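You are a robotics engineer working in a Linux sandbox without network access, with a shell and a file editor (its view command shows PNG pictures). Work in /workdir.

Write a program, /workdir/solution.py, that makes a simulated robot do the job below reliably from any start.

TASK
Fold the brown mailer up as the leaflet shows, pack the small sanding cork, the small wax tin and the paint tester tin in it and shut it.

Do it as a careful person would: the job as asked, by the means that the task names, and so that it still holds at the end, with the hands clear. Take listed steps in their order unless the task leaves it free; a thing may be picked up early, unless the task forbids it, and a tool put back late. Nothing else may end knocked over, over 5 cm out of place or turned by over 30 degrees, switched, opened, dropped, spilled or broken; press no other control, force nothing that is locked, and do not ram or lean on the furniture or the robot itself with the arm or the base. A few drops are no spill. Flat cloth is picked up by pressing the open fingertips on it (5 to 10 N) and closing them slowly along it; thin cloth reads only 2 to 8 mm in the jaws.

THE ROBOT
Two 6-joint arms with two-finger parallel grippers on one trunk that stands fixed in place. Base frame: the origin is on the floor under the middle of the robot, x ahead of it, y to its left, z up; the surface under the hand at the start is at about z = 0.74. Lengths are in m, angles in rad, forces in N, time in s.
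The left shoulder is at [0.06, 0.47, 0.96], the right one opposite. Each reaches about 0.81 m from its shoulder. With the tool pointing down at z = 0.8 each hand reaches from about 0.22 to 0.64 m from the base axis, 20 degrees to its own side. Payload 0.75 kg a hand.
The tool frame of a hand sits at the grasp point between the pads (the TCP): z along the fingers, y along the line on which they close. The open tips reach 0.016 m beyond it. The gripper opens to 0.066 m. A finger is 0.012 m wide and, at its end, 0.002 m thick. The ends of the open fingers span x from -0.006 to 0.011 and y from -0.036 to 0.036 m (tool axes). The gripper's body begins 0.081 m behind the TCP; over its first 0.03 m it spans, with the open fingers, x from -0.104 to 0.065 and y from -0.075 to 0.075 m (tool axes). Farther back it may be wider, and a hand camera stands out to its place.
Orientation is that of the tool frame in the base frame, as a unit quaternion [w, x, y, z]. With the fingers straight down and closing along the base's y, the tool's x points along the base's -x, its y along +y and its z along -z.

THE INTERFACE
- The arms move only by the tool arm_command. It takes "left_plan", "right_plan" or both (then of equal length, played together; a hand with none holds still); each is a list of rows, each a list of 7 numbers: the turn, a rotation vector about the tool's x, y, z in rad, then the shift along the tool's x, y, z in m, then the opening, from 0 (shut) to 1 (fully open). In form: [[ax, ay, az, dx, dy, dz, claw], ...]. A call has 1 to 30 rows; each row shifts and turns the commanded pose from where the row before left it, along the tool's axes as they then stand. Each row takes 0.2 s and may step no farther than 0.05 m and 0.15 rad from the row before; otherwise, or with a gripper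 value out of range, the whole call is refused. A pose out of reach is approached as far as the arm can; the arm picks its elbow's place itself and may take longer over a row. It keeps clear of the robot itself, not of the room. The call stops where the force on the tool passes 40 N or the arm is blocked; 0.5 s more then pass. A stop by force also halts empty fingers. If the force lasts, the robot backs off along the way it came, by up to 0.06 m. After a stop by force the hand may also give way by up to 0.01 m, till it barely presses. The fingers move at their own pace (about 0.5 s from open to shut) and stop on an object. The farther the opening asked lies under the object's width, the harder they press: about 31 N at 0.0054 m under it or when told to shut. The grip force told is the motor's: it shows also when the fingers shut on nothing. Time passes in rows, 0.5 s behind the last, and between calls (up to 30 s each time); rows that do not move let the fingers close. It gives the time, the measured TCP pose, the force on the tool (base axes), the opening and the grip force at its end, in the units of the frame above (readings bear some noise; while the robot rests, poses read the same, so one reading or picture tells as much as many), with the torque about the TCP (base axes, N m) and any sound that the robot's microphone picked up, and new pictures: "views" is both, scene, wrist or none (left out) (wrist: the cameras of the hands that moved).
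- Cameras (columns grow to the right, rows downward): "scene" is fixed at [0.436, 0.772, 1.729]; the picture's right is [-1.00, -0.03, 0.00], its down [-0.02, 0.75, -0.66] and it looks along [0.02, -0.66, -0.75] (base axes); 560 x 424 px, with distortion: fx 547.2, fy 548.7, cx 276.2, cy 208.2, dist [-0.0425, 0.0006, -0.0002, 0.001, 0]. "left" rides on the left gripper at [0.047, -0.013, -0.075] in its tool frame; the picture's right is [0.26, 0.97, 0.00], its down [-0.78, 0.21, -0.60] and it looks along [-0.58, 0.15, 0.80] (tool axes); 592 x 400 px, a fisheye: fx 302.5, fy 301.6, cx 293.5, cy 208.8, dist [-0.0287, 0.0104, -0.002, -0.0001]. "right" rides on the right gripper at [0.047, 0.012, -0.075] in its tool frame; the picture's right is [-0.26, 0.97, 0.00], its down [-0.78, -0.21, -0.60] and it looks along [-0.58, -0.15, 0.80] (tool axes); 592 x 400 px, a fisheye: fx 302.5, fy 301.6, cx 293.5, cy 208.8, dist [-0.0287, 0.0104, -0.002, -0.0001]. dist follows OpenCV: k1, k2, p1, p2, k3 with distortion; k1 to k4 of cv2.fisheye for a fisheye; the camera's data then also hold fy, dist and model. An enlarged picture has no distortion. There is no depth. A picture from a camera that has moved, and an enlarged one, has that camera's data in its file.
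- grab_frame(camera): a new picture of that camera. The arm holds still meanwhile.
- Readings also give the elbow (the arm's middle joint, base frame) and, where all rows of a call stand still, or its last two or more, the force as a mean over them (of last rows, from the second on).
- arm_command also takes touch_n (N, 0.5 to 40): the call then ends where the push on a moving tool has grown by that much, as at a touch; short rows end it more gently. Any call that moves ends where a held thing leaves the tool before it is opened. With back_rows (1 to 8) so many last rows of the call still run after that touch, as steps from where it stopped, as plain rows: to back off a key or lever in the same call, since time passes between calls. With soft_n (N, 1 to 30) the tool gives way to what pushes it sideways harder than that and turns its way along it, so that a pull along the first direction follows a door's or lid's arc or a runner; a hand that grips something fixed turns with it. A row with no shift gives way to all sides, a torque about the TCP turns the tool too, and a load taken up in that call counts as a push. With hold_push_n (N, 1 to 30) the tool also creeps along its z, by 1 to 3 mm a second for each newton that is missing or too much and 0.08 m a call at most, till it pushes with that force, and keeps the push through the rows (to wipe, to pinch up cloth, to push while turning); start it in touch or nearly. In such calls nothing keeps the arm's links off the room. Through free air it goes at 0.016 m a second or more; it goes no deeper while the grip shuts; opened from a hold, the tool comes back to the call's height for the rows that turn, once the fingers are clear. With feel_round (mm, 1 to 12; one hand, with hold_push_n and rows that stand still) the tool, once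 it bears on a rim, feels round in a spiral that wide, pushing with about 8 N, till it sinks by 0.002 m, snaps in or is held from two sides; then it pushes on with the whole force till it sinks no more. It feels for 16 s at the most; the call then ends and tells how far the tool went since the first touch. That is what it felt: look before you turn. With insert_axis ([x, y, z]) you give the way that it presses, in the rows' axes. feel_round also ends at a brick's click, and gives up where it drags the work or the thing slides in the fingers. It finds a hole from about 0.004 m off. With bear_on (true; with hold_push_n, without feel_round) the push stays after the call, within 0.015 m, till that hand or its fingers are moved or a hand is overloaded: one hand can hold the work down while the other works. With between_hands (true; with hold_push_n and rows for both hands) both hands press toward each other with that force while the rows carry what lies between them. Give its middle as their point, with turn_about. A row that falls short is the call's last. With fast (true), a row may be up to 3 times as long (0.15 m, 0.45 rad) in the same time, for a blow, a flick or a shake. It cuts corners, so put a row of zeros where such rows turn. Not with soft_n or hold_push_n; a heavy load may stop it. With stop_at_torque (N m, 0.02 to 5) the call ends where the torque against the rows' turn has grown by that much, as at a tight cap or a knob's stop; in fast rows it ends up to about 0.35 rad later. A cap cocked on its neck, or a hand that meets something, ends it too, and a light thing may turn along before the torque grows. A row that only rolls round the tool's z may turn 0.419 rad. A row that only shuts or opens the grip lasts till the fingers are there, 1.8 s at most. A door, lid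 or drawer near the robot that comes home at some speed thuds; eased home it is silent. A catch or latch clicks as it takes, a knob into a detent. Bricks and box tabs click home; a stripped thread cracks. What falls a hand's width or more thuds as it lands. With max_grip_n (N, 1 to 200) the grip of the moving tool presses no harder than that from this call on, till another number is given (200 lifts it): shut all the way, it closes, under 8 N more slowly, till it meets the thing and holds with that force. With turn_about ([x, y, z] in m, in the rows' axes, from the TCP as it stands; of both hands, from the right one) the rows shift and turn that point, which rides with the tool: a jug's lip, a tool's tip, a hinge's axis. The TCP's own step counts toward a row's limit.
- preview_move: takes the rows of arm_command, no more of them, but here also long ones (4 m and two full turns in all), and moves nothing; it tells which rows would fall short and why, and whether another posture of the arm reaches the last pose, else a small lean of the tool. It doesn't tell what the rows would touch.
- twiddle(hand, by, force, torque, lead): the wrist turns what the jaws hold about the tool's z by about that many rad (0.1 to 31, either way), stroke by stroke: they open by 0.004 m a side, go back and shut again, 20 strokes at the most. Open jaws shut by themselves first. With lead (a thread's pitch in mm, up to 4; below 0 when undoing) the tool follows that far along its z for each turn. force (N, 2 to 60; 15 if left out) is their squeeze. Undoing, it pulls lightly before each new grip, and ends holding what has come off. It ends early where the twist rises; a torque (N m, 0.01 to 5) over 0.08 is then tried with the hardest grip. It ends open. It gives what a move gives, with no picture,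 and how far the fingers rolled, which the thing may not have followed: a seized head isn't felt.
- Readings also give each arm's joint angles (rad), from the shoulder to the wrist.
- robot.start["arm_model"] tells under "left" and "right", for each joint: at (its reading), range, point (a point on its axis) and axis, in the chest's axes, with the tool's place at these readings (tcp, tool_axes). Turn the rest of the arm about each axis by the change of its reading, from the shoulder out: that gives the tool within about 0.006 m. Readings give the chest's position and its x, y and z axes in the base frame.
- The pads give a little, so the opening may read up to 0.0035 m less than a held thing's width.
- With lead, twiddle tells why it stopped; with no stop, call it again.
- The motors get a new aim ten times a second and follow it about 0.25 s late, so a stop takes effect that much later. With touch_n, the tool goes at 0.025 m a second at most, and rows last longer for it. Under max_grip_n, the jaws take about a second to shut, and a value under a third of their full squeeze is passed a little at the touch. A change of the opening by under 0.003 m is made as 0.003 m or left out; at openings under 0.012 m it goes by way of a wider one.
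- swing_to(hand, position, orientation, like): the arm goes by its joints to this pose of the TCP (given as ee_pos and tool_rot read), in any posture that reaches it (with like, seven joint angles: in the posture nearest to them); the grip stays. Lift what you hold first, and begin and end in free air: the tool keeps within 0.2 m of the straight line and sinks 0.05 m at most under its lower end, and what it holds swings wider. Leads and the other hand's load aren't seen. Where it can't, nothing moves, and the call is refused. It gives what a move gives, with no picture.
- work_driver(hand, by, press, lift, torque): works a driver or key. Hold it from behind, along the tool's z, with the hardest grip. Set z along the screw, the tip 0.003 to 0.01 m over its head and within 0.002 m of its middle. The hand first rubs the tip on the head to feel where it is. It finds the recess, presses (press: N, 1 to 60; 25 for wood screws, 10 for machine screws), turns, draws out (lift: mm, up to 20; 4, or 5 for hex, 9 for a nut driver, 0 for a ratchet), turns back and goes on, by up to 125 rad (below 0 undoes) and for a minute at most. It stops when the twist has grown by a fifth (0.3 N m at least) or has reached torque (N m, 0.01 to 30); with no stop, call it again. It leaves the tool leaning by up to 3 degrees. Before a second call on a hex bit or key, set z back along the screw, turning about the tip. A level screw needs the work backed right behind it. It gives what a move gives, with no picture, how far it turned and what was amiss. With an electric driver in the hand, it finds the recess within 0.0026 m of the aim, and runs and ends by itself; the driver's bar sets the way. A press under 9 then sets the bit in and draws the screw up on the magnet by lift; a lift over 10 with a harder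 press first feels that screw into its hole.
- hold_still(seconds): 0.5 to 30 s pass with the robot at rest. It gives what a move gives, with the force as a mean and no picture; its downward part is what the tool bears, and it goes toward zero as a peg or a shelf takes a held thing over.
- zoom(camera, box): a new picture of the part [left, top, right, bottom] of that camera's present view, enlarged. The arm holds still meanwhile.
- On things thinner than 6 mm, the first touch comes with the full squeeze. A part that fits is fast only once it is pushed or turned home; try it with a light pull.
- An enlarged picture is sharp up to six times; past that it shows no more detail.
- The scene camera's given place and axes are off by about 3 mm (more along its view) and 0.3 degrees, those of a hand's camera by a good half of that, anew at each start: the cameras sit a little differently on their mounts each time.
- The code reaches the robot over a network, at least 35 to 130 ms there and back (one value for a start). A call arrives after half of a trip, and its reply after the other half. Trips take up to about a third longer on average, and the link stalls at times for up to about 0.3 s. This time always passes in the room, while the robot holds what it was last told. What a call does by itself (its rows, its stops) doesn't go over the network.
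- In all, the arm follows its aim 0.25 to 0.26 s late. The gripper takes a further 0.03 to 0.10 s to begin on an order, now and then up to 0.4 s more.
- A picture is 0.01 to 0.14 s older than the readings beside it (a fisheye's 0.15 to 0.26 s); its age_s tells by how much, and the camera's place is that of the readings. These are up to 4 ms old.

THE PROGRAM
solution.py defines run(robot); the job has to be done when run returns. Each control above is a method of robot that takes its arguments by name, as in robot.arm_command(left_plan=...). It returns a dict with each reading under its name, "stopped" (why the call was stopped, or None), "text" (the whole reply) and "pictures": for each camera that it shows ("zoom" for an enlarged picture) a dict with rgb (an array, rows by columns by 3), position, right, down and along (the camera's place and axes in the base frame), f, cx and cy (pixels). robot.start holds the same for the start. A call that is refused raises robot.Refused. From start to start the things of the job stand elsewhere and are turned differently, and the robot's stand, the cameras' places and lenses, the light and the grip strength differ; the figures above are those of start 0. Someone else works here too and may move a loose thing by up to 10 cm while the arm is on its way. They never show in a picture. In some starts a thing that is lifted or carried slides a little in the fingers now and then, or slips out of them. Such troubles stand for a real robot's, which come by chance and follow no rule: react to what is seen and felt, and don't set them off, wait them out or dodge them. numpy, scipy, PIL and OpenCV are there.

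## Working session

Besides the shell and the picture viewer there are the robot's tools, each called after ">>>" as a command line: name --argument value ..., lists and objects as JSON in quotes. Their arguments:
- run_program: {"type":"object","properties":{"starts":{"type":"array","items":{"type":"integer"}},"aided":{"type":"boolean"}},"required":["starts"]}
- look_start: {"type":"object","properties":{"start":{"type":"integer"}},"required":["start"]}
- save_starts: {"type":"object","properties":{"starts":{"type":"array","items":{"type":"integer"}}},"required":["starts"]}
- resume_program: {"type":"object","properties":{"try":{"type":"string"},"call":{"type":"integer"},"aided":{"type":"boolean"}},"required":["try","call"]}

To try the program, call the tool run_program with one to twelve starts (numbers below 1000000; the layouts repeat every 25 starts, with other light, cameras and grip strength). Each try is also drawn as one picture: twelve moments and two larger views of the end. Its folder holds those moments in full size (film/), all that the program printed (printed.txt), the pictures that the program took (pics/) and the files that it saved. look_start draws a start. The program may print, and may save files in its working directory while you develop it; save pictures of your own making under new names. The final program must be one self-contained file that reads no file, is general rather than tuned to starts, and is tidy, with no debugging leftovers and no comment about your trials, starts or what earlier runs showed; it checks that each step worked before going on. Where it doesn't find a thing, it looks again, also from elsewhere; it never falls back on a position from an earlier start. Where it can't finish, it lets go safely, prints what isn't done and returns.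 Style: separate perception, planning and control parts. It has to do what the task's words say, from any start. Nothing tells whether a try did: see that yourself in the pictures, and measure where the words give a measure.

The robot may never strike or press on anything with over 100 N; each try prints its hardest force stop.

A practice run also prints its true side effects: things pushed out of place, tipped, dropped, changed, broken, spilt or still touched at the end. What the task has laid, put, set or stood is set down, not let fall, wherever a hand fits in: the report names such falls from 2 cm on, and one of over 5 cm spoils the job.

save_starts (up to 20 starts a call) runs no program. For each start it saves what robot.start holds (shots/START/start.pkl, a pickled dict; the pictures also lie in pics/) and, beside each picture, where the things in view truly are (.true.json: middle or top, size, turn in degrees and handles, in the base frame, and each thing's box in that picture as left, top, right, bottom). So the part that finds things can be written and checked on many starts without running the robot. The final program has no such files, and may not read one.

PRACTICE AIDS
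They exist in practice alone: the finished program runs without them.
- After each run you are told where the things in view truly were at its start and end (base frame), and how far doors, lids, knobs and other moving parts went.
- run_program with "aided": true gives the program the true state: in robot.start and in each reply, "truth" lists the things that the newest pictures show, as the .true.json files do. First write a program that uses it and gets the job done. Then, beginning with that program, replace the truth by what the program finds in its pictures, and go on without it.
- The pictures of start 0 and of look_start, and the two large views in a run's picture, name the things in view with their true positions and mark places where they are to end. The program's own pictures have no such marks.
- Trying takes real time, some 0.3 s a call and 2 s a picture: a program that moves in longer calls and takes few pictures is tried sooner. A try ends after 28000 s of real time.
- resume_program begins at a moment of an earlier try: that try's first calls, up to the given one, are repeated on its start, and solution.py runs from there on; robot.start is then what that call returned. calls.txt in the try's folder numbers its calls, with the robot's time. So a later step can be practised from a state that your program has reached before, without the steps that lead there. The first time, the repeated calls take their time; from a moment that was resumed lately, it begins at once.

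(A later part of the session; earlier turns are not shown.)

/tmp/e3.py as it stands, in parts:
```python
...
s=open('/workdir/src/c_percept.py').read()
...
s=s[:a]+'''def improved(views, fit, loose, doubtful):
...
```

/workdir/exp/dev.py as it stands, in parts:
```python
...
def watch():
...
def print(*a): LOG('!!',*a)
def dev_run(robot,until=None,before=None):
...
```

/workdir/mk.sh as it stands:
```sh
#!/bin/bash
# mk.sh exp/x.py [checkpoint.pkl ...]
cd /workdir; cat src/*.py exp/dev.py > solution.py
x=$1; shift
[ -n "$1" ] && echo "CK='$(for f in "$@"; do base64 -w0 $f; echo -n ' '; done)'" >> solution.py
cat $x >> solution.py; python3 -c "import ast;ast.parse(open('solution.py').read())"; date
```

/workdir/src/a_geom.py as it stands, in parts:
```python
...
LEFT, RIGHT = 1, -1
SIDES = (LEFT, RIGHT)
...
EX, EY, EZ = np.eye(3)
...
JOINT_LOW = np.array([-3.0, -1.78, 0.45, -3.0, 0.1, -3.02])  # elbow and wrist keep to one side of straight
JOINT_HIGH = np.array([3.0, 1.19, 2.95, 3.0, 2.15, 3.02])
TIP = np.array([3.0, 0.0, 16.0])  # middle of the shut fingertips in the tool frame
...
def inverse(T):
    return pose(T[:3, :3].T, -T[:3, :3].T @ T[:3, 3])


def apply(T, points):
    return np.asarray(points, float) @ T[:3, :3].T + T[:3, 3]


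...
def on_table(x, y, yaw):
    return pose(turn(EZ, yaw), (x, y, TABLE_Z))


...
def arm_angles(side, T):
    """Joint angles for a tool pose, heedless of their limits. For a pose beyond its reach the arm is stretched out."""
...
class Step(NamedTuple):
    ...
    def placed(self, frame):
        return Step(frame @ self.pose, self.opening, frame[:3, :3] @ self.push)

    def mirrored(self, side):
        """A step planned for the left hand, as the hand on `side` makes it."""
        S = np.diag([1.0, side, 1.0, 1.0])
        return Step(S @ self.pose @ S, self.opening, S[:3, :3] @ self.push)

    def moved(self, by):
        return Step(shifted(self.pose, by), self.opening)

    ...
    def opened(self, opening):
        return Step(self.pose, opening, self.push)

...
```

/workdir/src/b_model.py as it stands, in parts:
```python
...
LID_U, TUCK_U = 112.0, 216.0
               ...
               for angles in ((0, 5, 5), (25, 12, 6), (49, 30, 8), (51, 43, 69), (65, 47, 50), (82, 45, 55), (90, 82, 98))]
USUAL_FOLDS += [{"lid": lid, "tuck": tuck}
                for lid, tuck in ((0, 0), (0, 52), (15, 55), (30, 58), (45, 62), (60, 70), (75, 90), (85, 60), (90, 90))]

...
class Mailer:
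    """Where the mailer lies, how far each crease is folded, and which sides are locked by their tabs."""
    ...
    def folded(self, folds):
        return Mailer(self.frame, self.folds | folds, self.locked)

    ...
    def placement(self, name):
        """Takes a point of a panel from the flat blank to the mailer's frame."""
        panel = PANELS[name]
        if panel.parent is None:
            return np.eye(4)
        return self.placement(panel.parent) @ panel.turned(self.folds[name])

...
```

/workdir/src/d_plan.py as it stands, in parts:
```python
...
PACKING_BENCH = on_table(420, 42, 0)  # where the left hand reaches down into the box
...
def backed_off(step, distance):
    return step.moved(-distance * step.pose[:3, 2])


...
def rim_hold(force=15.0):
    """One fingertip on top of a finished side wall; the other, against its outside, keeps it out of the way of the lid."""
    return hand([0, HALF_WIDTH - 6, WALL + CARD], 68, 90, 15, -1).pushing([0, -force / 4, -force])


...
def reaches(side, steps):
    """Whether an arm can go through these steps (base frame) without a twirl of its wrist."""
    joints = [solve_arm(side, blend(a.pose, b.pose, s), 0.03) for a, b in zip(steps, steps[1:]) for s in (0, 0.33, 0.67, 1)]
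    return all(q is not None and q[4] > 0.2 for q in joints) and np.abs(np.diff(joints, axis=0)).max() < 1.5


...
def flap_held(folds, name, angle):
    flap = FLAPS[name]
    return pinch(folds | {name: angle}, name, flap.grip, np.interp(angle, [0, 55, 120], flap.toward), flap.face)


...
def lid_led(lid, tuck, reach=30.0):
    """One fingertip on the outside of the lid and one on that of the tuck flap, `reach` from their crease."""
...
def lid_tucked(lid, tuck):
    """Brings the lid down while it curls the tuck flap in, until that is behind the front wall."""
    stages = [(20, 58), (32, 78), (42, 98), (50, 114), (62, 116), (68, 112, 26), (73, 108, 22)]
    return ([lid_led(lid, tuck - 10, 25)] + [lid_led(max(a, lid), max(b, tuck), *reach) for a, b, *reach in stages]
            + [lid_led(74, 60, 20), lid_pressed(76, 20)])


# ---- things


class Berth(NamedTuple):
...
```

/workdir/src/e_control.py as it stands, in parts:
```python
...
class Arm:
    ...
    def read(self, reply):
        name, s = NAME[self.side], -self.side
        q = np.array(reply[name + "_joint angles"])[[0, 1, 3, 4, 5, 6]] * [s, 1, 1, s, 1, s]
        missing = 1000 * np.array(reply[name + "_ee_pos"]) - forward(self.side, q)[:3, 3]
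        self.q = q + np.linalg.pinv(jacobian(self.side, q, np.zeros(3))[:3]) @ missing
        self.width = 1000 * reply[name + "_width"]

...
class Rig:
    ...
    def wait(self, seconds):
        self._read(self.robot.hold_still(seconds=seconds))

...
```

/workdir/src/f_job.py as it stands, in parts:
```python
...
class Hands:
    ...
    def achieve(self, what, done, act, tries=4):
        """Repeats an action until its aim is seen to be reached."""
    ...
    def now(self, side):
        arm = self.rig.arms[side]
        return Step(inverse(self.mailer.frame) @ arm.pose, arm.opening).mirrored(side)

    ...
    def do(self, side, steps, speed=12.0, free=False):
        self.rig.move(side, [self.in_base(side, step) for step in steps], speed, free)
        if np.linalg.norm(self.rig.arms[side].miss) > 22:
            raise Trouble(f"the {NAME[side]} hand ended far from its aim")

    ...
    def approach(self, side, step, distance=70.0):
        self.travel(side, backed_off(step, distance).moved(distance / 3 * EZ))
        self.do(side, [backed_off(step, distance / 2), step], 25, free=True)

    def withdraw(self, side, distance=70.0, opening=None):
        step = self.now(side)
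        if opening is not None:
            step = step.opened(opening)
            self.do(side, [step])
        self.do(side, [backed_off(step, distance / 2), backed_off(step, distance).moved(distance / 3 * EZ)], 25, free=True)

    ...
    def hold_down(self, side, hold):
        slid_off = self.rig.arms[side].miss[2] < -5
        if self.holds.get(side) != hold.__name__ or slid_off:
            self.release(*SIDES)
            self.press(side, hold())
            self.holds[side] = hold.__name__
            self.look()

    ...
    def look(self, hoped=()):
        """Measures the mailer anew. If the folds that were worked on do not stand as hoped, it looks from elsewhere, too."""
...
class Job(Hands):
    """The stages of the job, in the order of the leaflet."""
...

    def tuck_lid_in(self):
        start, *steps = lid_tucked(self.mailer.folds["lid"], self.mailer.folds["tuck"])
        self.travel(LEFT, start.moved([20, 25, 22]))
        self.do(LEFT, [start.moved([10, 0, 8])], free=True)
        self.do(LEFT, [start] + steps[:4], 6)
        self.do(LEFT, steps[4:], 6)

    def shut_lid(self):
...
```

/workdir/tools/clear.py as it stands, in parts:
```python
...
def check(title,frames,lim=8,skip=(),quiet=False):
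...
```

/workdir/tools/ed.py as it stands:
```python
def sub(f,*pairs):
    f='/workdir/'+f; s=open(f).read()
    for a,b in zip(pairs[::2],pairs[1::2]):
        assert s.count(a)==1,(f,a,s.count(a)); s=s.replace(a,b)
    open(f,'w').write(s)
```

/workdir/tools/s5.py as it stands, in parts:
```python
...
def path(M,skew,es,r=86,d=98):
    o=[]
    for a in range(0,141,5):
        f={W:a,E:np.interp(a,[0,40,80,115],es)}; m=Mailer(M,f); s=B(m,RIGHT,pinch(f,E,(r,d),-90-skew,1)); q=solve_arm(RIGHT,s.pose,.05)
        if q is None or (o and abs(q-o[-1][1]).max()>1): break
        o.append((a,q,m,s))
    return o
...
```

```bash
cd /workdir; python3 - <<'E'
import sys; sys.path.insert(0,'tools')
from ed import sub
sub('src/d_plan.py',
"stages = [(20, 58), (32, 78), (42, 98), (50, 114), (62, 116), (68, 112, 26), (73, 108, 22)]",
"stages = [(20, 58), (32, 78), (41, 98), (48, 117), (62, 120), (68, 115, 26), (73, 109, 22)]",
'''# ---- things

''','''def lid_opened(folds, low, top):
    return [flap_held(folds | {"lid": lid}, "tuck", folds["tuck"]) for lid in np.linspace(low, top, 7)]


# ---- things

''')
sub('src/b_model.py',
'''USUAL_FOLDS += [{"lid": lid, "tuck": tuck}
                for lid, tuck in ((0, 0), (0, 52), (15, 55), (30, 58), (45, 62), (60, 70), (75, 90), (85, 60), (90, 90))]''',
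'''USUAL_FOLDS += [{"lid": lid, "tuck": tuck} for lid, tuck in (
    (0, 0), (0, 52), (15, 55), (30, 58), (45, 62), (55, 45), (60, 70), (75, 90), (85, 60), (90, 90))]''')
sub('src/f_job.py',
'''    def tuck_lid_in(self):
        start, *steps''','''    def open_lid(self):
        """Bends the lid back up by its tuck flap."""
        self.hold_down(RIGHT, rim_hold)
        steps = lid_opened(self.mailer.folds, self.mailer.folds["lid"], -15)
        self.approach(LEFT, steps[0].opened(30))
        self.do(LEFT, steps[:1])
        self.do(LEFT, steps)
        self.rig.wait(10)
        self.do(LEFT, lid_opened(self.mailer.folds, -15, 5))
        self.withdraw(LEFT, 60, 30)
        self.look({"lid": 5, "tuck": self.mailer.folds["tuck"]})

    def tuck_lid_in(self):
        """The lid has to stand well open at first: only while it springs against a finger can the tuck flap be curled."""
        self.achieve("open the lid again", lambda: self.mailer.folds["lid"] < 25, self.open_lid)
        start, *steps''',
'''        self.do(LEFT, steps[4:], 6)
''','''        lag = apply(steps[3].pose, TIP) - apply(self.now(LEFT).pose, TIP)
        self.do(LEFT, [step.moved(lag) for step in steps[3:]], 6)
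''')
E
sed -n 1,60p tools/dry.py; sed -n 1,40p tools/dryclear.py; sed -n 150,243p src/a_geom.py
```

```text
# kinematic dry run of the whole job: python3 tools/dry.py [full] starts...
import os; os.environ['OMP_NUM_THREADS']='1'; os.environ['OPENBLAS_NUM_THREADS']='1'
import sys,pickle,json,time,traceback
exec(open('/workdir/tools/clear.py').read())
THN={CORK:'small sanding cork',WAX:'small wax tin',PAINT:'paint tester tin'}
def truth(n):
    T={}
    for c in ('left','right','scene'):
        for t in json.load(open(f'/workdir/shots/{n}/pics/000_{c}.true.json'))['things']: T[t['name']]=t
    t=T['brown mailer']; M=on_table(t['centre'][0]*1000,t['centre'][1]*1000,t['yaw']+90)
    P={k:on_table(T[v]['centre'][0]*1000,T[v]['centre'][1]*1000,T[v]['yaw']-90) if v in T else on_table(450,150,0) for k,v in THN.items()}
    return M,P
class Stop(Exception): pass
class Fake:
    Refused=ValueError
    def __init__(s,n): s.start=pickle.load(open(f'/workdir/shots/{n}/start.pkl','rb'))
class Calibrator:
    def __init__(s,c): s.c=c
    def refined(s,v,f): S['cal'].append(len(v)); return s.c
def _play(self,paths,free,carrying):
    j=S['job']; who=[f.name for f in traceback.extract_stack() if f.filename=='<string>' and f.name not in('<lambda>','achieve','fold','run','do','move','follow')]
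    S['t']+=.5+.2*len(list(paths.values())[0])
    for side,steps in paths.items():
        a=self.arms[side]
        for st in steps:
            q0=a.q; a.command_for(st); a.q=a.servo.aim; a.width=st.opening
            if a.q[4]<.22 or abs(a.q-q0).max()>.45 or solve_arm(side,st.pose,.04) is None: S['warn'].add(f"{'/'.join(who[-3:])}:{'LR'[side<0]}"+(' q5' if a.q[4]<.22 else ' jump' if abs(a.q-q0).max()>.45 else ' limit'))
            for th,p in S['P'].items():
                if st.opening<th.width and th not in S['held'] and np.linalg.norm(apply(st.pose,TIP)-p[:3,3])<14: S['held'][th]=(side,inverse(st.pose)@p)
                if S['held'].get(th,(0,))[0]==side:
                    if st.opening>th.width: del S['held'][th]; S['log'].append(f"{th.name[0]}{'LR'[side<0]}{np.degrees(np.arccos(-st.pose[2,2])):.0f}>{p[:2,3].round().astype(int)}")
                    else: S['P'][th]=st.pose@S['held'][th][1]; a.width=th.width
        if S['full'] and j.mailer: S['frames'].append(('/'.join(who[-3:]),j.mailer,side,steps,self.arms[-side].goal,dict(S['P'])))
    if who[-1]=='drag': S['log'].append(f'drag{len(paths)}')
    if 'roll_side' in who[-2:]: self.clicks+=.3
Rig._play=_play; Rig.wait=lambda s,t:S.__setitem__('t',S['t']+t+.5); Rig.hand_view=Rig.scene_view=lambda *a:S.__setitem__('pics',S['pics']+1)
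find_blank=lambda v:S['M']; fit_mailer=lambda v,m,l:m; find_thing=lambda t,*a:(S['P'][t],True)
bare_spots=lambda v,spots:[s for s in spots if all(np.linalg.norm(s[:3,3]-p[:3,3])>75 for p in S['P'].values())]
def dry(n,full):
    global S
    M,P=truth(n); S=dict(M=M,P=P,held={},t=0,pics=0,log=[],warn=set(),cal=[],full=full,frames=[]); t0=time.time()
    j=S['job']=Job(Fake(n))
    if not full:
        def stop(*a): raise Stop
        j.stand_wall_up=stop
    try: [s() for s in j.stages().values()]
    except Stop: pass
    except (Unfinished,Trouble) as e: print('FAIL',repr(e))
    print(n,'t%d'%S['t'],'pics',S['pics'],'cpu%d'%(time.time()-t0),S['cal'],*S['log'],*sorted(S['warn']),flush=True)
    return S
if __name__=='__main__':
    for n in sys.argv[1:]:
        if n!='full': dry(int(n),'full' in sys.argv)
__name__='x'
exec(open('/workdir/tools/dry.py').read())
S=dry(19,True); seen=set()
for who,m,side,steps,other,P in S['frames']:
    steps=steps[::2]+steps[-1:]
    w,Q=check('',[(m,{side:s,-side:other}) for s in steps],lim=3,quiet=True)
    L='LR'[side<0]
    free=any(k in who for k in('travel','pack','carry'))
    w={k:v for k,v in w.items() if ((k[0][0]==L and (free or k[1] in('plat','table') or k[0][1:4] not in('fin','tip'))) or k[1][0]=='R') and not ('lock' in who and 'inner' in k[1])}
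    g=min(hand_gap(s,[thing_block(t,p) for t,p in P.items() if p[1,3]>300]) for s in steps) if 'carry' not in who and 'aside' not in who else 99
    if (w or g<12) and (who,L,*w) not in seen: seen.add((who,L,*w)); print(who,L,'thinggap %.0f'%g if g<12 else '',', '.join(f'{a}/{b} {d:.0f}@{i}/{len(steps)}' for (a,b),(d,i) in sorted(w.items(),key=lambda t:t[1])[:3]))


def arm_angles(side, T):
    """Joint angles for a tool pose, heedless of their limits. For a pose beyond its reach the arm is stretched out."""
    w = T[:3, 3] - HAND_LENGTH * T[:3, 2] - shoulder(side)
    upper, kink = np.linalg.norm(UPPER_ARM), np.arctan2(UPPER_ARM[0], UPPER_ARM[2])
    bend = np.arccos(np.clip((w @ w - upper**2 - FOREARM**2) / (2 * upper * FOREARM), -1, 1))
    lean = np.arctan2(np.hypot(w[0], w[1]), w[2]) - np.arctan2(FOREARM * np.sin(bend), upper + FOREARM * np.cos(bend))
    waist = np.arctan2(w[1], w[0])
    M = (_rz(waist) @ _ry(lean + bend)).T @ T[:3, :3]
    q = np.array([waist, lean - kink, bend + kink, np.arctan2(M[1, 2], M[0, 2]),
                  np.arccos(np.clip(M[2, 2], -1, 1)), np.arctan2(M[2, 1], -M[2, 0])])
    usual = side * np.array([0, 0, 0, -0.2, 0, 0.09])
    return usual + (q - usual + np.pi) % (2 * np.pi) - np.pi


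def solve_arm(side, T, margin=0.0):
    """Joint angles for a tool pose; None if it is out of reach or within `margin` of a limit."""
    q = arm_angles(side, T)
    return q if np.all(q > JOINT_LOW + margin) and np.all(q < JOINT_HIGH - margin) else None


class Linkage(NamedTuple):
    """An arm as it truly is: its camera's pose on the hand, the errors of its joint readings, and that of its base."""

    side: int
    mount: np.ndarray
    offsets: np.ndarray = np.zeros(6)
    base: np.ndarray = np.eye(4)

    def tool(self, q):
        return self.base @ forward(self.side, q + self.offsets)

    def joints(self, T):
        """The readings for a tool pose. At the edge of its reach, the hand leans a little about its fingertips."""
        low, high = JOINT_LOW + (-self.offsets).clip(0), JOINT_HIGH - self.offsets.clip(0)
        q = arm_angles(self.side, inverse(self.base) @ T) - self.offsets
        if np.all(q >= low) and np.all(q <= high):
            return q
        tips = pose(p=TIP)
        fit = least_squares(lambda q: as_nudge(inverse(T @ tips) @ self.tool(q) @ tips) * np.repeat([1, 10], 3),
                            q.clip(low + 1e-3, high - 1e-3), bounds=(low, high))
        if np.linalg.norm(fit.fun) > 2.5:
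            raise Trouble(f"the {NAME[self.side]} hand cannot reach {np.round(T[:3, 3])}")
        return fit.x


class Step(NamedTuple):
    """A waypoint of a hand: its pose, its opening, and the force (N) that its fingertips exert."""

    pose: np.ndarray
    opening: float
    push: np.ndarray = np.zeros(3)

    def placed(self, frame):
        return Step(frame @ self.pose, self.opening, frame[:3, :3] @ self.push)

    def mirrored(self, side):
        """A step planned for the left hand, as the hand on `side` makes it."""
        S = np.diag([1.0, side, 1.0, 1.0])
        return Step(S @ self.pose @ S, self.opening, S[:3, :3] @ self.push)

    def moved(self, by):
        return Step(shifted(self.pose, by), self.opening)

    def pushing(self, push):
        return Step(self.pose, self.opening, np.asarray(push, float))

    def opened(self, opening):
        return Step(self.pose, opening, self.push)

    @property
    def lowest(self):
        """The lowest corner of the fingertips."""
        ys = self.opening / 2 + np.array([0.0, 2.0])
        corners = apply(self.pose, [(x, y, TIP[2]) for x in (-2.5, 8.5) for y in (*ys, *-ys)])
        return corners[corners[:, 2].argmin()]

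    def placed_like(self, other):
        """The same bearing, with the fingertips where the other step has them."""
        return self.moved(apply(other.pose, TIP) - apply(self.pose, TIP))

    def resting_at(self, level):
        return self.moved((level - self.lowest[2]) * EZ)

    def toward(self, other, s):
        return Step(blend(self.pose, other.pose, s), (1 - s) * self.opening + s * other.opening,
                    (1 - s) * self.push + s * other.push)


class Trouble(Exception):
    """A step could not be done."""
```

```bash
cd /workdir; cat src/d_room.py; cat tools/rec.py | head -40
```

```text
# ---- finding a way through free air


def _hand_shape():
    """Spheres (x, y, z, radius) that cover the hand, and for each the jaw that it rides on."""
    finger = [(3, 1.5, 13, 4.5), (2, 3.5, 4, 7), (1, 7, -8, 10), (-1, 11, -22, 14),
              (-9, 14, -40, 13), (9, 14, -40, 13), (-14, 16, -62, 15), (14, 16, -62, 15)]
    spheres = [(x, jaw * y, z, r, jaw) for jaw in (1, -1) for x, y, z, r in finger]
    spheres += [(0, y, -88, 22, 0) for y in range(-60, 61, 24)] + [(0, 0, z, 36, 0) for z in (-120, -155, -195)]
    spheres += [(52, y, -81, 17, 0) for y in (-12, 12)] + [(-90, 0, -118, 35, 0), (-45, 0, -112, 18, 0)]
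    return np.array(spheres, float)


HAND_SPHERES = _hand_shape()
LINK_SPHERES = np.arange(60.0, 301.0, 60.0)  # along the forearm from the wrist, and along the upper arm from the shoulder
ARM_RADII = np.r_[HAND_SPHERES[:, 3], np.full(2 * len(LINK_SPHERES), 40.0)]


def hand_spheres(step):
    return apply(step.pose, HAND_SPHERES[:, :3] + np.outer(HAND_SPHERES[:, 4], step.opening / 2 * EY))


def arm_spheres(linkage, q, opening):
    axes, points, T = _links(linkage.side, q + linkage.offsets)
    forearm = points[3] - np.outer(LINK_SPHERES, axes[3])
    upper_arm = points[1] + np.outer(LINK_SPHERES, turn(axes[1], np.degrees(q[1])) @ EZ)
    return apply(linkage.base, np.vstack([hand_spheres(Step(T, opening)), forearm, upper_arm]))


def arms_gap(left, right):
    """How near the arms come to each other with the hands at these steps."""
    a, b = (arm_spheres(Linkage(side, None), solve_arm(side, step.pose), step.opening)
            for side, step in zip(SIDES, (left, right)))
    return (cdist(a, b) - ARM_RADII - ARM_RADII[:, None]).min()


def hand_gap(step, blocks):
    centres = hand_spheres(step)
    beyond = [np.maximum(np.abs(apply(inverse(frame), centres)) - half, 0) for frame, half in blocks]
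    return min(((np.linalg.norm(b, axis=1) - HAND_SPHERES[:, 3]).min() for b in beyond), default=np.inf)


def block(frame, low, high):
    """An obstacle: the pose of its middle and its half sizes."""
    low, high = np.array(low, float), np.array(high, float)
    return frame @ pose(p=(low + high) / 2), (high - low) / 2


def mailer_blocks(mailer):
    return [block(mailer.frame @ mailer.placement(name), [*panel.polygon.min(0), 0], [*panel.polygon.max(0), CARD])
            for name, panel in PANELS.items()]


TABLE = block(np.eye(4), (-500, -1500, 0), (1500, 1500, TABLE_Z))
STAND = block(np.eye(4), (-200, -700, 770), (195, 700, 848))  # the robot's own
BACK_OF_TABLE = block(np.eye(4), (660, -1500, 0), (1500, 1500, TABLE_Z + 300))
FIXED_BLOCKS = [TABLE, STAND, BACK_OF_TABLE]


class Room:
    """What one arm has to keep clear of."""

    def __init__(self, linkage, opening, blocks, other_arm):
        self.linkage, self.opening, self.other_arm = linkage, opening, other_arm
        self.into = np.array([inverse(frame) for frame, _ in FIXED_BLOCKS + blocks])
        self.half = np.array([half for _, half in FIXED_BLOCKS + blocks])

    def gaps(self, way):
        """For each posture, how far the arm is from each fixed block, from the loose ones and from the other arm."""
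        centres = np.array([arm_spheres(self.linkage, q, self.opening) for q in way])
        local = (centres.reshape(-1, 3) @ self.into[:, :3, :3].reshape(-1, 3).T).reshape(*centres.shape[:2], -1, 3)
        beyond = np.maximum(np.abs(local + self.into[:, :3, 3]) - self.half, 0)
        to_fixed, to_loose = np.hsplit((np.sqrt((beyond**2).sum(3)) - ARM_RADII[:, None]).min(1), [len(FIXED_BLOCKS)])
        to_arm = (cdist(centres.reshape(-1, 3), self.other_arm) - ARM_RADII).min(1).reshape(len(way), -1) - ARM_RADII
        return np.c_[to_fixed, to_loose.min(1, initial=1e3), to_arm.min(1)]

    def way(self, start, goal, wanted=20.0):
        """Joint angles, row by row, from `start` to `goal`: a short way that keeps its distance."""
        end_gaps = self.gaps([start, goal])

        def judge(vias):
            way = joint_rows([start, *vias, goal])
            rows = np.arange(len(way))[:, None]
            due = np.minimum(wanted, np.minimum(end_gaps[0] + 3 * rows, end_gaps[1] + 3 * rows[::-1]))
            gaps = self.gaps(way)
            lack = np.maximum(due - gaps, 0)
            blocked = np.any(gaps < np.minimum(end_gaps.min(0) - 3, 2))
            return len(way) + (lack**2).sum() / 10 + 50 * blocked, lack.max(), blocked, vias

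        best = judge([])
        rng = np.random.default_rng(0)
        for attempt in range(400):
            if best[1] < 4 and not best[2] and (attempt == 0 or attempt > 80):
                break
            if attempt % 2 and len(best[3]):
                vias = best[3] + rng.normal(0, 0.06, (2, 6))
            else:
                vias = np.linspace(start, goal, 6)[[1, 4]] + rng.normal(0, 0.2, (2, 6)) - [0, 0.15, 0, 0, 0, 0]
            best = min(best, judge(np.clip(vias, TRAVEL_LOW, TRAVEL_HIGH)), key=lambda verdict: verdict[0])
        if best[2]:
            raise Trouble(f"there is no free way for the {NAME[self.linkage.side]} hand")
        return joint_rows([start, *best[3], goal])


TRAVEL_LOW, TRAVEL_HIGH = JOINT_LOW + 0.2, JOINT_HIGH - [0.2, 0.05, 0.05, 0.2, 0.2, 0.2]


def joint_rows(corners):
    rows = [corners[0]]
    for a, b in zip(corners, corners[1:]):
        rows += list(np.linspace(a, b, 2 + int((np.abs(b - a) * [18, 18, 14, 8, 9, 7]).max()))[1:])
    return np.array(rows)


import pickle,glob,sys,numpy as np,cv2
def load_src(upto='f'):
    g={}
    for f in sorted(glob.glob('/workdir/src/*.py')):
        if f.split('/')[-1][0]<=upto: exec(compile(open(f).read(),f,'exec'),g)
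    return g
WH={}
def load(g,path):
    r=pickle.load(open(path,'rb')); V=[]
    for d in r['views']:
        v=g['View'].__new__(g['View']); v.__dict__.update(d); v.rgb=cv2.imdecode(np.frombuffer(d['rgb'],np.uint8),1); V.append(v)
    import os
    d=os.path.dirname(path)
    if not hasattr(V[0],'white'):
        if r['kind']=='blank': WH[d]={v.side:g['table_colour'](v.rgb) for v in V}
        if d not in WH: load(g,glob.glob(d+'/rec_*blank.pkl')[0])
        for v in V: v.white=WH[d][v.side]
    r['views']=V; r['path']=path; return r
def montage(ims,cols,w=592,h=400,out='/workdir/view/a.png'):
    ims=[cv2.resize(np.ascontiguousarray(i if i.ndim==3 else np.dstack([i]*3)),(w,h),interpolation=cv2.INTER_AREA) for i in ims]
    while len(ims)%cols: ims.append(np.zeros_like(ims[0]))
    cv2.imwrite(out,np.vstack([np.hstack(ims[i:i+cols]) for i in range(0,len(ims),cols)])[...,::-1])
def overlay(g,v,mailer,camera=None,base=None):
    im=(v.rgb if base is None else base).copy(); e=g['Edges'](v,v.frame if camera is None else camera,mailer.placements()[None]); f=e.find(2.5)[1]
    for p,ok in zip(e.pixels,f): cv2.circle(im,(int(p[0]*4+.5),int(p[1]*4+.5)),4,(0,160,255) if ok else (255,0,0),-1,cv2.LINE_AA,2)
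    return im
```

```bash
cd /workdir; cat > /tmp/lo.py <<'E'
exec(open('/workdir/tools/clear.py').read())
for fr in (PACKING_BENCH,on_table(435,30,-5),on_table(408,50,5)):
  for lid0,tuck in ((54,45),(70,40),(45,65)):
    m=Mailer(fr,{('wing',RIGHT):93,('wing',LEFT):93,'lid':lid0,'tuck':tuck},SIDES)
    st=lid_opened(m.folds,lid0,-15)
    allst=[backed_off(st[0],70).moved(23*EZ)]+st+[backed_off(st[-2],60).moved(20*EZ)]
    q=np.array([arm_angles(LEFT,s.placed(fr).pose) for s in allst])
    print(lid0,tuck,reaches(LEFT,[s.placed(fr) for s in allst]),np.minimum(q-JOINT_LOW,JOINT_HIGH-q).min(0).round(2),q[:,4].min().round(2))
    frames=[(m.folded({'lid':l}),{LEFT:s.opened(30).placed(fr),RIGHT:rim_hold().mirrored(RIGHT).placed(fr)}) for l,s in zip(np.linspace(lid0,-15,7),st)]
    w,Q=check('',frames,lim=6,quiet=True); print('   ',{k:(round(v[0]),v[1]) for k,v in w.items()})
E
python3 /tmp/lo.py
```

```text
54 45 True [2.4 0.5 0.5 0.6 0.6 1.4] 1.04
    {('Rtip+', 'outerR'): (2, 0), ('Rtip+', 'topR'): (-1, 0), ('Rtip+', 'innerR'): (-1, 0), ('Rtip+', 'wingR'): (6, 0), ('Rtip-', 'front_earR'): (3, 0), ('Rtip-', 'back_earR'): (3, 0), ('Rtip-', 'outerR'): (-1, 0)}
70 40 True [2.4 0.3 0.6 0.6 0.5 1.1] 1.04
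    {('Lfing+', 'front'): (3, 0), ('Lfing+', 'front_earL'): (5, 0), ('Lfing+', 'outerL'): (2, 0), ('Lfing+', 'topL'): (3, 0), ('Lfing+', 'innerL'): (4, 0), ('Lrail', 'table'): (0, 0), ('Rtip+', 'outerR'): (2, 0), ('Rtip+', 'topR'): (-1, 0), ('Rtip+', 'innerR'): (-1, 0), ('Rtip+', 'wingR'): (4, 0), ('Rtip-', 'front_earR'): (3, 0), ('Rtip-', 'back_earR'): (3, 0), ('Rtip-', 'outerR'): (-1, 0)}
45 65 True [2.5 0.4 0.6 0.6 0.6 1.2] 1.05
    {('Lfing+', 'wingL'): (5, 4), ('Rtip+', 'outerR'): (2, 0), ('Rtip+', 'topR'): (-1, 0), ('Rtip+', 'innerR'): (-1, 0), ('Rtip+', 'wingR'): (5, 0), ('Rtip-', 'front_earR'): (3, 0), ('Rtip-', 'back_earR'): (3, 0), ('Rtip-', 'outerR'): (-1, 0)}
54 45 True [2.5 0.4 0.7 0.8 0.6 1.5] 1.08
    {('Rtip+', 'outerR'): (2, 0), ('Rtip+', 'topR'): (-1, 0), ('Rtip+', 'innerR'): (-1, 0), ('Rtip+', 'wingR'): (6, 0), ('Rtip-', 'front_earR'): (3, 0), ('Rtip-', 'back_earR'): (3, 0), ('Rtip-', 'outerR'): (-1, 0)}
70 40 True [2.5 0.3 0.7 0.7 0.5 1.2] 1.08
    {('Lfing+', 'front'): (3, 0), ('Lfing+', 'front_earL'): (5, 0), ('Lfing+', 'outerL'): (2, 0), ('Lfing+', 'topL'): (3, 0), ('Lfing+', 'innerL'): (4, 0), ('Lrail', 'table'): (0, 0), ('Rtip+', 'outerR'): (2, 0), ('Rtip+', 'topR'): (-1, 0), ('Rtip+', 'innerR'): (-1, 0), ('Rtip+', 'wingR'): (4, 0), ('Rtip-', 'front_earR'): (3, 0), ('Rtip-', 'back_earR'): (3, 0), ('Rtip-', 'outerR'): (-1, 0)}
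45 65 True [2.5 0.4 0.7 0.8 0.6 1.3] 1.08
    {('Lfing+', 'wingL'): (5, 4), ('Rtip+', 'outerR'): (2, 0), ('Rtip+', 'topR'): (-1, 0), ('Rtip+', 'innerR'): (-1, 0), ('Rtip+', 'wingR'): (5, 0), ('Rtip-', 'front_earR'): (3, 0), ('Rtip-', 'back_earR'): (3, 0), ('Rtip-', 'outerR'): (-1, 0)}
54 45 True [2.3 0.5 0.4 0.4 0.5 1.3] 1.0
    {('Rtip+', 'outerR'): (2, 0), ('Rtip+', 'topR'): (-1, 0), ('Rtip+', 'innerR'): (-1, 0), ('Rtip+', 'wingR'): (6, 0), ('Rtip-', 'front_earR'): (3, 0), ('Rtip-', 'back_earR'): (3, 0), ('Rtip-', 'outerR'): (-1, 0)}
70 40 True [2.3 0.3 0.5 0.4 0.4 1. ] 1.0
    {('Lfing+', 'front'): (3, 0), ('Lfing+', 'front_earL'): (5, 0), ('Lfing+', 'outerL'): (2, 0), ('Lfing+', 'topL'): (3, 0), ('Lfing+', 'innerL'): (4, 0), ('Lrail', 'table'): (0, 0), ('Rtip+', 'outerR'): (2, 0), ('Rtip+', 'topR'): (-1, 0), ('Rtip+', 'innerR'): (-1, 0), ('Rtip+', 'wingR'): (4, 0), ('Rtip-', 'front_earR'): (3, 0), ('Rtip-', 'back_earR'): (3, 0), ('Rtip-', 'outerR'): (-1, 0)}
45 65 True [2.4 0.5 0.5 0.5 0.5 1.1] 1.03
    {('Lfing+', 'wingL'): (5, 4), ('Rtip+', 'outerR'): (2, 0), ('Rtip+', 'topR'): (-1, 0), ('Rtip+', 'innerR'): (-1, 0), ('Rtip+', 'wingR'): (5, 0), ('Rtip-', 'front_earR'): (3, 0), ('Rtip-', 'back_earR'): (3, 0), ('Rtip-', 'outerR'): (-1, 0)}
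```

```bash
cd /workdir; cat > exp/x.py <<'E'
def run(robot):
    watch()
    offs=[[-15,0,5],[-7,0,3]]
    lt=lid_tucked
    def f(*a):
        o=offs.pop(0) if offs else [0,0,0]
        return [s.moved(o) for s in lt(*a)]
    globals()['lid_tucked']=f
    do=Job.do
    def d(self,side,steps,speed=12.0,free=False):
        if speed==6 and len(steps)>4:
            for s in steps: do(self,side,[s],speed,free)
        else: do(self,side,steps,speed,free)
    Job.do=d
    dev_run(robot)
E
./mk.sh exp/x.py runs/076_start215/ck_0680.pkl
```

```text
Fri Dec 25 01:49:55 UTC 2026
```

>>> resume_program --try "076_start215" --call 680 --aided true

```text
start 215: the program ran to its end; ended at 1481 s after 133 calls; force stops 0; side effects: none; picture: runs/078_start215/film.png
truly, at the start (base frame, m): brown mailer middle [0.259, -0.007, 0.741], turned -102.0 degrees; small sanding cork middle [0.466, 0.323, 0.749], turned 36.0 degrees; brown mailer inside top [0.263, -0.008, 0.743], turned -102.0 degrees; small wax tin middle [0.436, 0.17, 0.75], turned -92.0 degrees; paint tester tin middle [0.314, 0.268, 0.753], turned -6.0 degrees; gilt ornament middle [0.505, 0.505, 0.746], turned 0.0 degrees; brown mailer back wall middle [0.34, -0.024, 0.741], turned to -0.0 degrees (shut 90.0, open 0.0); white china knob middle [0.472, 0.589, 0.752], turned -90.0 degrees; brown mailer right back ear middle [0.317, -0.13, 0.741], turned to 0.0 degrees (shut 90.0, open 0.0); brown mailer right outer wall middle [0.235, -0.122, 0.741], turned to -0.0 degrees (shut 90.0, open 0.0); brown mailer left inner wall middle [0.296, 0.17, 0.741], turned to 0.0 degrees (shut 90.0, open 0.0); white china knob middle [0.53, 0.589, 0.752], turned -90.0 degrees; brown mailer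 front wall middle [0.178, 0.01, 0.741], turned to -0.0 degrees (shut 90.0, open 0.0); brown mailer right wall top middle [0.228, -0.154, 0.741], turned to 0.0 degrees (shut 90.0, open 0.0); brown mailer lid middle [0.42, -0.041, 0.741], turned to -0.0 degrees (shut 90.0, open 0.0); brown mailer right front ear middle [0.157, -0.097, 0.741], turned to -0.0 degrees (shut 90.0, open 0.0)
truly, at the end (base frame, m): brown mailer left wall top middle [0.434, 0.118, 0.8], turned to 81.3 degrees (shut 90.0, open 0.0); brown mailer left front ear middle [0.404, 0.122, 0.769], turned to 89.5 degrees (shut 90.0, open 0.0); brown mailer left outer wall middle [0.434, 0.121, 0.771], turned to 89.6 degrees (shut 90.0, open 0.0); brown mailer left lid wing middle [0.433, 0.108, 0.776], turned to 94.0 degrees (shut 90.0, open 0.0); brown mailer left inner wall middle [0.433, 0.114, 0.772], turned to 97.9 degrees (shut 90.0, open 0.0); brown mailer right wall top middle [0.411, -0.051, 0.8], turned to 84.9 degrees (shut 90.0, open 0.0); brown mailer right outer wall middle [0.41, -0.054, 0.771], turned to 89.5 degrees (shut 90.0, open 0.0); brown mailer lid middle [0.423, 0.033, 0.797], turned to 91.5 degrees (shut 90.0, open 0.0); brown mailer right inner wall middle [0.411, -0.047, 0.772], turned to 94.4 degrees (shut 90.0, open 0.0); brown mailer front wall middle [0.368, 0.041, 0.77], turned to 89.3 degrees (shut 90.0, open 0.0); brown mailer tuck flap middle [0.371, 0.04, 0.769], turned to 88.1 degrees (shut 90.0, open 0.0); brown mailer back wall middle [0.475, 0.026, 0.771], turned to 91.0 degrees (shut 90.0, open 0.0); leaflet middle [0.706, -0.076, 0.873], turned -81.0 degrees; gilt ornament middle [0.505, 0.505, 0.746], turned 0.0 degrees; white china knob middle [0.472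, 0.589, 0.752], turned -90.0 degrees; white china knob middle [0.53, 0.589, 0.752], turned -90.0 degrees
truly, parts that move: brown mailer back wall turns from 90 (shut) to 0 (open) degrees: -0 at the start, -0 to 91.3 on the way, 91 at the end; brown mailer right back ear turns from 90 (shut) to 0 (open) degrees: 0 at the start, 0 to 0 on the way, 0 at the end; brown mailer right outer wall turns from 90 (shut) to 0 (open) degrees: -0 at the start, -0 to 90.4 on the way, 89.5 at the end; brown mailer left inner wall turns from 90 (shut) to 0 (open) degrees: 0 at the start, 0 to 97.9 on the way, 97.9 at the end; brown mailer front wall turns from 90 (shut) to 0 (open) degrees: -0 at the start, -0 to 91.3 on the way, 89.3 at the end; brown mailer right wall top turns from 90 (shut) to 0 (open) degrees: 0 at the start, 0 to 84.9 on the way, 84.9 at the end; brown mailer lid turns from 90 (shut) to 0 (open) degrees: -0 at the start, -12.5 to 91.5 on the way, 91.5 at the end; brown mailer right front ear turns from 90 (shut) to 0 (open) degrees: -0 at the start, -0 to 90.1 on the way, 89.5 at the end
```

```bash
cd /workdir; cat runs/078_start215/log.txt
```

```text
# 680 shut | t 1184 real 1 front=90 back=89 tuck=52 feL=90 beL=90 oL=90 tL=81 iL=98 wL=94 feR=90 beR=90 oR=90 tR=83 iR=96 wR=93 box 416 33 741 yaw -91 tilt 0
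# 680 shut_lid | t 1184 real 1  
    682 l [ 48  -2 178] m [2 1 1] f [0 0 0] w43 lid=2 
    683 l [ 38  -2 170] m [ 4  2 -1] f [-2  1  1] w43 back=91 lid=6 
    684 l [ -5  -4 160] m [7 4 1] f [-2 -1 -1] w46 lid=21 
    685 l [-24  -4 143] m [4 2 2] f [ 0 -1 -2] w40 lid=34 tuck=57 
    686 l [-33  -5 127] m [ 1 -1  2] f [ 1 -2 -3] w38 lid=42 tuck=71 
    687 l [-36  -5 115] m [-2 -3  0] f [ 0  1 -1] w30 lid=51 tuck=82 
    688 l [-34  -2 115] m [-5 -5  0] f [ 1  1 -1] w30  
    689 l [-43  -2  94] m [-5 -5  1] f [1 1 0] w30 lid=63 tuck=84 
    690 l [-47  -2  88] m [-4 -5  0] f [0 3 1] w30 lid=67 tuck=77 
    691 l [-50  -2  82] m [-3 -6  2] f [1 1 0] w27 lid=71 tuck=69 
    692 l [-57  -2  85] m [ 2 -2  2] f [-1  1 -1] w37 tuck=55 
    693 l [-53   3  87] m [ 1 -1  1] f [-1  1  0] w20 lid=73 
    694 l [-33   0  62] m [-3 -3  3] f [  2  -2 -12] w0 front=91 lid=87 tuck=37 box 418 33 741 yaw -93 tilt 0
    696 l [-20   0 104] m [ 0 -2  1] f [ 0  0 -1] w0 lid=60 tuck=44 
    697 l [-21  12 197] m [-3 -3  1] f [ 1 -1 -1] w0 lid=54 
    ?? 707 fit [ 2.9 -2.8 -0.2] wL 102/94
# 713 shut_lid | t 1252 real 157  
    ?? 721 fit [ 0.1 -2.2 -0.3] wL 102/94
    724 l [-61  57 115] m [ 0  0 -2] f [ 0 -1 -2] w2 lid=57 tuck=40 
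    725 l [ 69  57 187] m [0 0 1] f [-1  1  0] w2 back=88 lid=-12 
    727 l [ 25  57 184] m [1 0 0] f [-1  1  0] w2 back=90 lid=5 
    728 l [ 25  57 184] m [0 0 1] f [ 0  0 -1] w30 tuck=44 
    ?? 733 fit [-0.1 -0.1 -0.9] tuck 50/44
    736 l [ 39  -3 168] m [ 1  1 -1] f [-1  0  0] w44 lid=9 
    737 l [  3  -4 158] m [2 0 0] f [0 0 0] w47 lid=22 tuck=48 
    738 l [-16  -4 141] m [ 0 -1  2] f [0 0 0] w41 lid=35 tuck=60 
    739 l [-25  -5 125] m [-2 -2  3] f [ 2 -2 -1] w36 lid=43 tuck=75 
    740 l [-28  -5 113] m [-2 -3  1] f [ 1 -1 -4] w30 lid=51 tuck=96 
    741 l [-26  -2 112] m [-5 -6  2] f [ 3 -1 -5] w30 tuck=93 
    742 l [-34  -2  92] m [-6 -7  1] f [ 6 -4 -5] w30 lid=64 
    743 l [-38  -2  85] m [-6 -7  1] f [ 4 -2 -3] w28 lid=69 tuck=88 
    744 l [-42  -2  80] m [-6 -7  2] f [ 4 -1 -4] w28 lid=72 tuck=79 
    745 l [-49  -2  83] m [ 1 -2  3] f [ 0  0 -5] w37 back=91 lid=70 tuck=56 
    746 l [-45   3  85] m [ 1 -1  2] f [ 1 -1 -4] w20 lid=73 
    747 l [-33   0  62] m [-2 -2  4] f [  1  -1 -10] w0 lid=87 tuck=39 box 419 33 741 yaw -95 tilt 0
    749 l [-20   0 104] m [ 1 -1  1] f [ 0  0 -1] w0 lid=60 tuck=44 
    750 l [-20  12 197] m [ 0 -1  0] f [0 0 0] w0 lid=54 
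    751 r [-1 86 51] m [3 0 3] f [ 0 -1 -1] w16  
    ?? 766 fit [-0.2  1.8  0.2] wR 97/93
# 766 shut_lid | t 1371 real 428  
    770 r [ 0 85 53] m [ 0  1 -1] f [  1  -5 -12] w18 iR=95 
    ?? 774 fit [-0.6 -1.8 -0.1] wR 98/93
    776 l [-60  57 115] m [ 0 -1  0] f [-1  3  0] w30 tR=84 
    778 l [ 68  57 186] m [-1 -2  2] f [ 1  0 -1] w2 back=88 lid=-11 tuck=41 
    780 l [ 24  57 183] m [-2 -2  0] f [-2  3  1] w2 back=90 lid=7 
    781 l [ 22  55 183] m [1 0 0] f [-2  2  1] w30 tuck=44 
    ?? 786 fit [ 1.3  0.7 -0.3] tuck 50/44 wR 98/92
    790 l [ 10  -4 155] m [ 0 -1  1] f [ 1 -1 -1] w47 lid=22 tuck=51 
    791 l [ -9  -4 138] m [-1 -2  4] f [0 0 0] w41 lid=37 tuck=60 
    792 l [-18  -5 122] m [-4 -4  5] f [ 4 -3 -4] w36 lid=46 tuck=79 
    793 l [-21  -5 110] m [-4 -5  4] f [ 5 -3 -5] w31 lid=54 tuck=100 
    794 l [-16   0 106] m [-11 -11   3] f [ 5 -1 -6] w31 back=89 lid=57 tuck=102 
    795 l [-25   0  86] m [-11 -11   3] f [ 7 -3 -5] w31 lid=70 
    796 l [-29   0  79] m [ -9 -11   3] f [ 6 -2 -5] w28 lid=72 tuck=101 
    797 l [-32   0  73] m [-6 -8  4] f [ 3  0 -3] w27 front=90 lid=75 
    799 l [-35   5  78] m [-2 -5  4] f [-1  2  1] w20 back=91 lid=76 
    800 l [-33   0  62] m [-3  0 -4] f [-1  1 -3] w0 lid=92 tuck=88 box 423 33 741 yaw -98 tilt 0
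    ?? 813 fit [ 0.2  1.4 -0.2] lid 86/92 wR 98/92
DONE 813 1480 real 687  
```

```bash
cd /workdir; cat > /tmp/lg.py <<'E'
exec(open('/workdir/tools/clear.py').read())
def show(tag,stage,cmd,m,w,lid,tuck,back=90.5):
    s=lid_led(*stage); s=s.moved(np.array(cmd)+m-apply(s.pose,TIP))
    M=Mailer(None,{'back':back,'lid':lid,'tuck':tuck})
    out=[]
    for jaw,name in ((1,'lid'),(-1,'tuck')):
        for x in (-2.5,8.5):
            p=apply(inverse(M.placement(name)),apply(s.pose,TIP+[x,jaw*w/2,0]))
            out.append('%s r%.0f v%.0f d%.1f'%(name[0],abs(p[0]-TUCK_U),p[1],p[2]))
    # crease in tool frame
    c=apply(inverse(s.pose),apply(M.placement('lid'),[TUCK_U,0,0]))
    print(tag,stage,(lid,tuck),' | '.join(out),'crease y%.0f z%.0f'%(c[1],c[2]-16))
show('076-211',(50,114),[-23,-5,108],[-4,-3,2],32,48,107)
show('076-214',(50,114),[-23,-5,108],[-1,-3,3],32,47,111)
show('076-215',(50,114),[-23,-5,108],[-4,-4,1],33,49,106)
show('076-223',(50,114),[-23,-5,108],[-1,-1,0],31,49,112)
for r in [((20,58),[3,-4,158],[6,3,2],46,18,55),((32,78),[-16,-4,141],[3,2,3],43,30,69),((42,98),[-26,-5,124],[0,-2,3],38,40,83),((50,114),[-30,-5,111],[-4,-3,0],33,51,93),((62,116),[-38,-5,93],[-3,-3,1],31,62,96)]: show('077',*r)
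for r in [((20,58),[-5,-4,160],[7,4,1],46,21,52),((32,78),[-24,-4,143],[4,2,2],40,34,57),((41,98),[-33,-5,127],[1,-1,2],38,42,71),((48,117),[-36,-5,115],[-2,-3,0],30,51,82),((62,120),[-43,-2,94],[-5,-5,1],30,63,84)]: show('078a',*r)
for r in [((20,58),[3,-4,158],[2,0,0],47,22,48),((32,78),[-16,-4,141],[0,-1,2],41,35,60),((41,98),[-25,-5,125],[-2,-2,3],36,43,75),((48,117),[-28,-5,113],[-2,-3,1],30,51,96),((48,117),[-26,-2,112],[-5,-6,2],30,51,93),((62,120),[-34,-2,92],[-6,-7,1],30,64,93)]: show('078b',*r)
for r in [((20,58),[10,-4,155],[0,-1,1],47,22,51),((32,78),[-9,-4,138],[-1,-2,4],41,37,60),((41,98),[-18,-5,122],[-4,-4,5],36,46,79),((48,117),[-21,-5,110],[-4,-5,4],31,54,100),((48,117),[-16,0,106],[-11,-11,3],31,57,102),((62,120),[-25,0,86],[-11,-11,3],31,70,102),((68,115,26),[-29,0,79],[-9,-11,3],28,72,101)]: show('078c',*r)
E
python3 /tmp/lg.py; ls runs/078_start215/film runs/078_start215/pics | head -40
```

```text
076-211 (50, 114) (48, 107) l r14 v-10 d1.2 | l r17 v0 d2.1 | t r31 v-10 d-2.8 | t r33 v0 d0.0 crease y13 z-16
076-214 (50, 114) (47, 111) l r15 v-10 d-0.0 | l r19 v0 d0.8 | t r30 v-10 d-2.6 | t r32 v0 d0.1 crease y12 z-17
076-215 (50, 114) (49, 106) l r15 v-11 d-0.1 | l r18 v-1 d0.9 | t r30 v-11 d-2.2 | t r32 v-1 d0.7 crease y12 z-17
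076-223 (50, 114) (49, 112) l r17 v-8 d-0.4 | l r21 v2 d0.6 | t r29 v-8 d-1.5 | t r31 v2 d1.1 crease y10 z-18
077 (20, 58) (18, 55) l r12 v-3 d-3.5 | l r16 v5 d2.7 | t r33 v-3 d-6.3 | t r35 v5 d1.0 crease y11 z-5
077 (32, 78) (30, 69) l r10 v-4 d-1.5 | l r15 v5 d2.5 | t r34 v-4 d-4.6 | t r36 v5 d1.1 crease y14 z-8
077 (42, 98) (40, 83) l r9 v-9 d0.5 | l r13 v1 d2.7 | t r34 v-9 d-3.4 | t r35 v1 d1.0 crease y15 z-11
077 (50, 114) (51, 93) l r8 v-10 d-0.5 | l r11 v0 d0.6 | t r29 v-10 d-2.9 | t r30 v0 d0.2 crease y13 z-10
077 (62, 116) (62, 96) l r8 v-10 d-0.7 | l r10 v0 d-0.2 | t r27 v-10 d-2.1 | t r28 v0 d-0.5 crease y12 z-9
078a (20, 58) (21, 52) l r9 v-2 d-2.2 | l r13 v6 d4.2 | t r35 v-2 d-8.5 | t r38 v6 d-1.2 crease y15 z-3
078a (32, 78) (34, 57) l r5 v-4 d-1.8 | l r9 v5 d2.5 | t r34 v-4 d-4.4 | t r35 v5 d1.6 crease y15 z-4
078a (41, 98) (42, 71) l r4 v-8 d0.4 | l r8 v2 d2.8 | t r35 v-8 d-3.1 | t r36 v2 d1.5 crease y18 z-7
078a (48, 117) (51, 82) l r2 v-10 d0.3 | l r5 v0 d1.5 | t r28 v-10 d-2.6 | t r29 v0 d1.0 crease y15 z-5
078a (62, 120) (63, 84) l r1 v-9 d0.1 | l r2 v1 d0.5 | t r28 v-9 d-2.6 | t r29 v1 d-0.9 crease y15 z-2
078b (20, 58) (22, 48) l r13 v-6 d-5.7 | l r17 v2 d0.8 | t r31 v-6 d-6.1 | t r33 v2 d1.3 crease y9 z-6
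078b (32, 78) (35, 60) l r9 v-7 d-5.9 | l r14 v2 d-1.6 | t r29 v-7 d-5.4 | t r30 v2 d0.4 crease y10 z-6
078b (41, 98) (43, 75) l r7 v-9 d-3.4 | l r11 v1 d-0.9 | t r28 v-9 d-3.1 | t r29 v1 d1.5 crease y11 z-8
078b (48, 117) (51, 96) l r9 v-10 d-3.9 | l r12 v0 d-2.7 | t r23 v-10 d-2.0 | t r24 v0 d1.3 crease y9 z-10
078b (48, 117) (51, 93) l r8 v-10 d-3.3 | l r11 v0 d-2.1 | t r24 v-10 d-1.7 | t r25 v0 d1.8 crease y9 z-10
078b (62, 120) (64, 93) l r9 v-11 d-3.3 | l r10 v-1 d-2.9 | t r24 v-11 d0.8 | t r25 v-1 d2.5 crease y9 z-9
078c (20, 58) (22, 51) l r17 v-7 d-9.6 | l r21 v1 d-3.1 | t r25 v-7 d-7.2 | t r28 v1 d0.1 crease y4 z-5
078c (32, 78) (37, 60) l r14 v-8 d-13.4 | l r18 v1 d-8.9 | t r19 v-8 d-6.4 | t r21 v1 d-0.6 crease y1 z-4
078c (41, 98) (46, 79) l r12 v-11 d-11.2 | l r16 v-1 d-8.5 | t r18 v-11 d-3.7 | t r20 v-1 d0.7 crease y2 z-8
078c (48, 117) (54, 100) l r13 v-12 d-12.3 | l r17 v-2 d-10.9 | t r15 v-12 d0.5 | t r17 v-2 d3.7 crease y-1 z-12
078c (48, 117) (57, 102) l r15 v-13 d-11.7 | l r19 v-3 d-10.2 | t r15 v-13 d0.3 | t r17 v-3 d3.3 crease y-1 z-13
078c (62, 120) (70, 102) l r15 v-13 d-11.3 | l r17 v-3 d-10.7 | t r17 v-13 d1.6 | t r18 v-3 d3.0 crease y-1 z-12
078c (68, 115, 26) (72, 101) l r16 v-13 d-5.4 | l r17 v-3 d-4.7 | t r19 v-13 d1.1 | t r20 v-3 d2.5 crease y2 z-14
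runs/078_start215/film:
00_1184s.png
01_1184s.png
02_1249s.png
03_1249s.png
04_1316s.png
05_1316s.png
06_1386s.png
07_1386s.png
08_1461s.png
09_1461s.png
10_1481s.png
11_1481s.png

runs/078_start215/pics:
739_zoom.json
739_zoom.png
764_left.json
764_left.png
765_right.json
765_right.png
766_zoom.json
766_zoom.png
771_left.json
771_left.png
772_right.json
772_right.png
773_zoom.json
773_zoom.png
780_left.json
780_left.png
781_zoom.json
781_zoom.png
792_left.json
792_left.png
793_zoom.json
793_zoom.png
819_left.json
819_left.png
820_right.json
```

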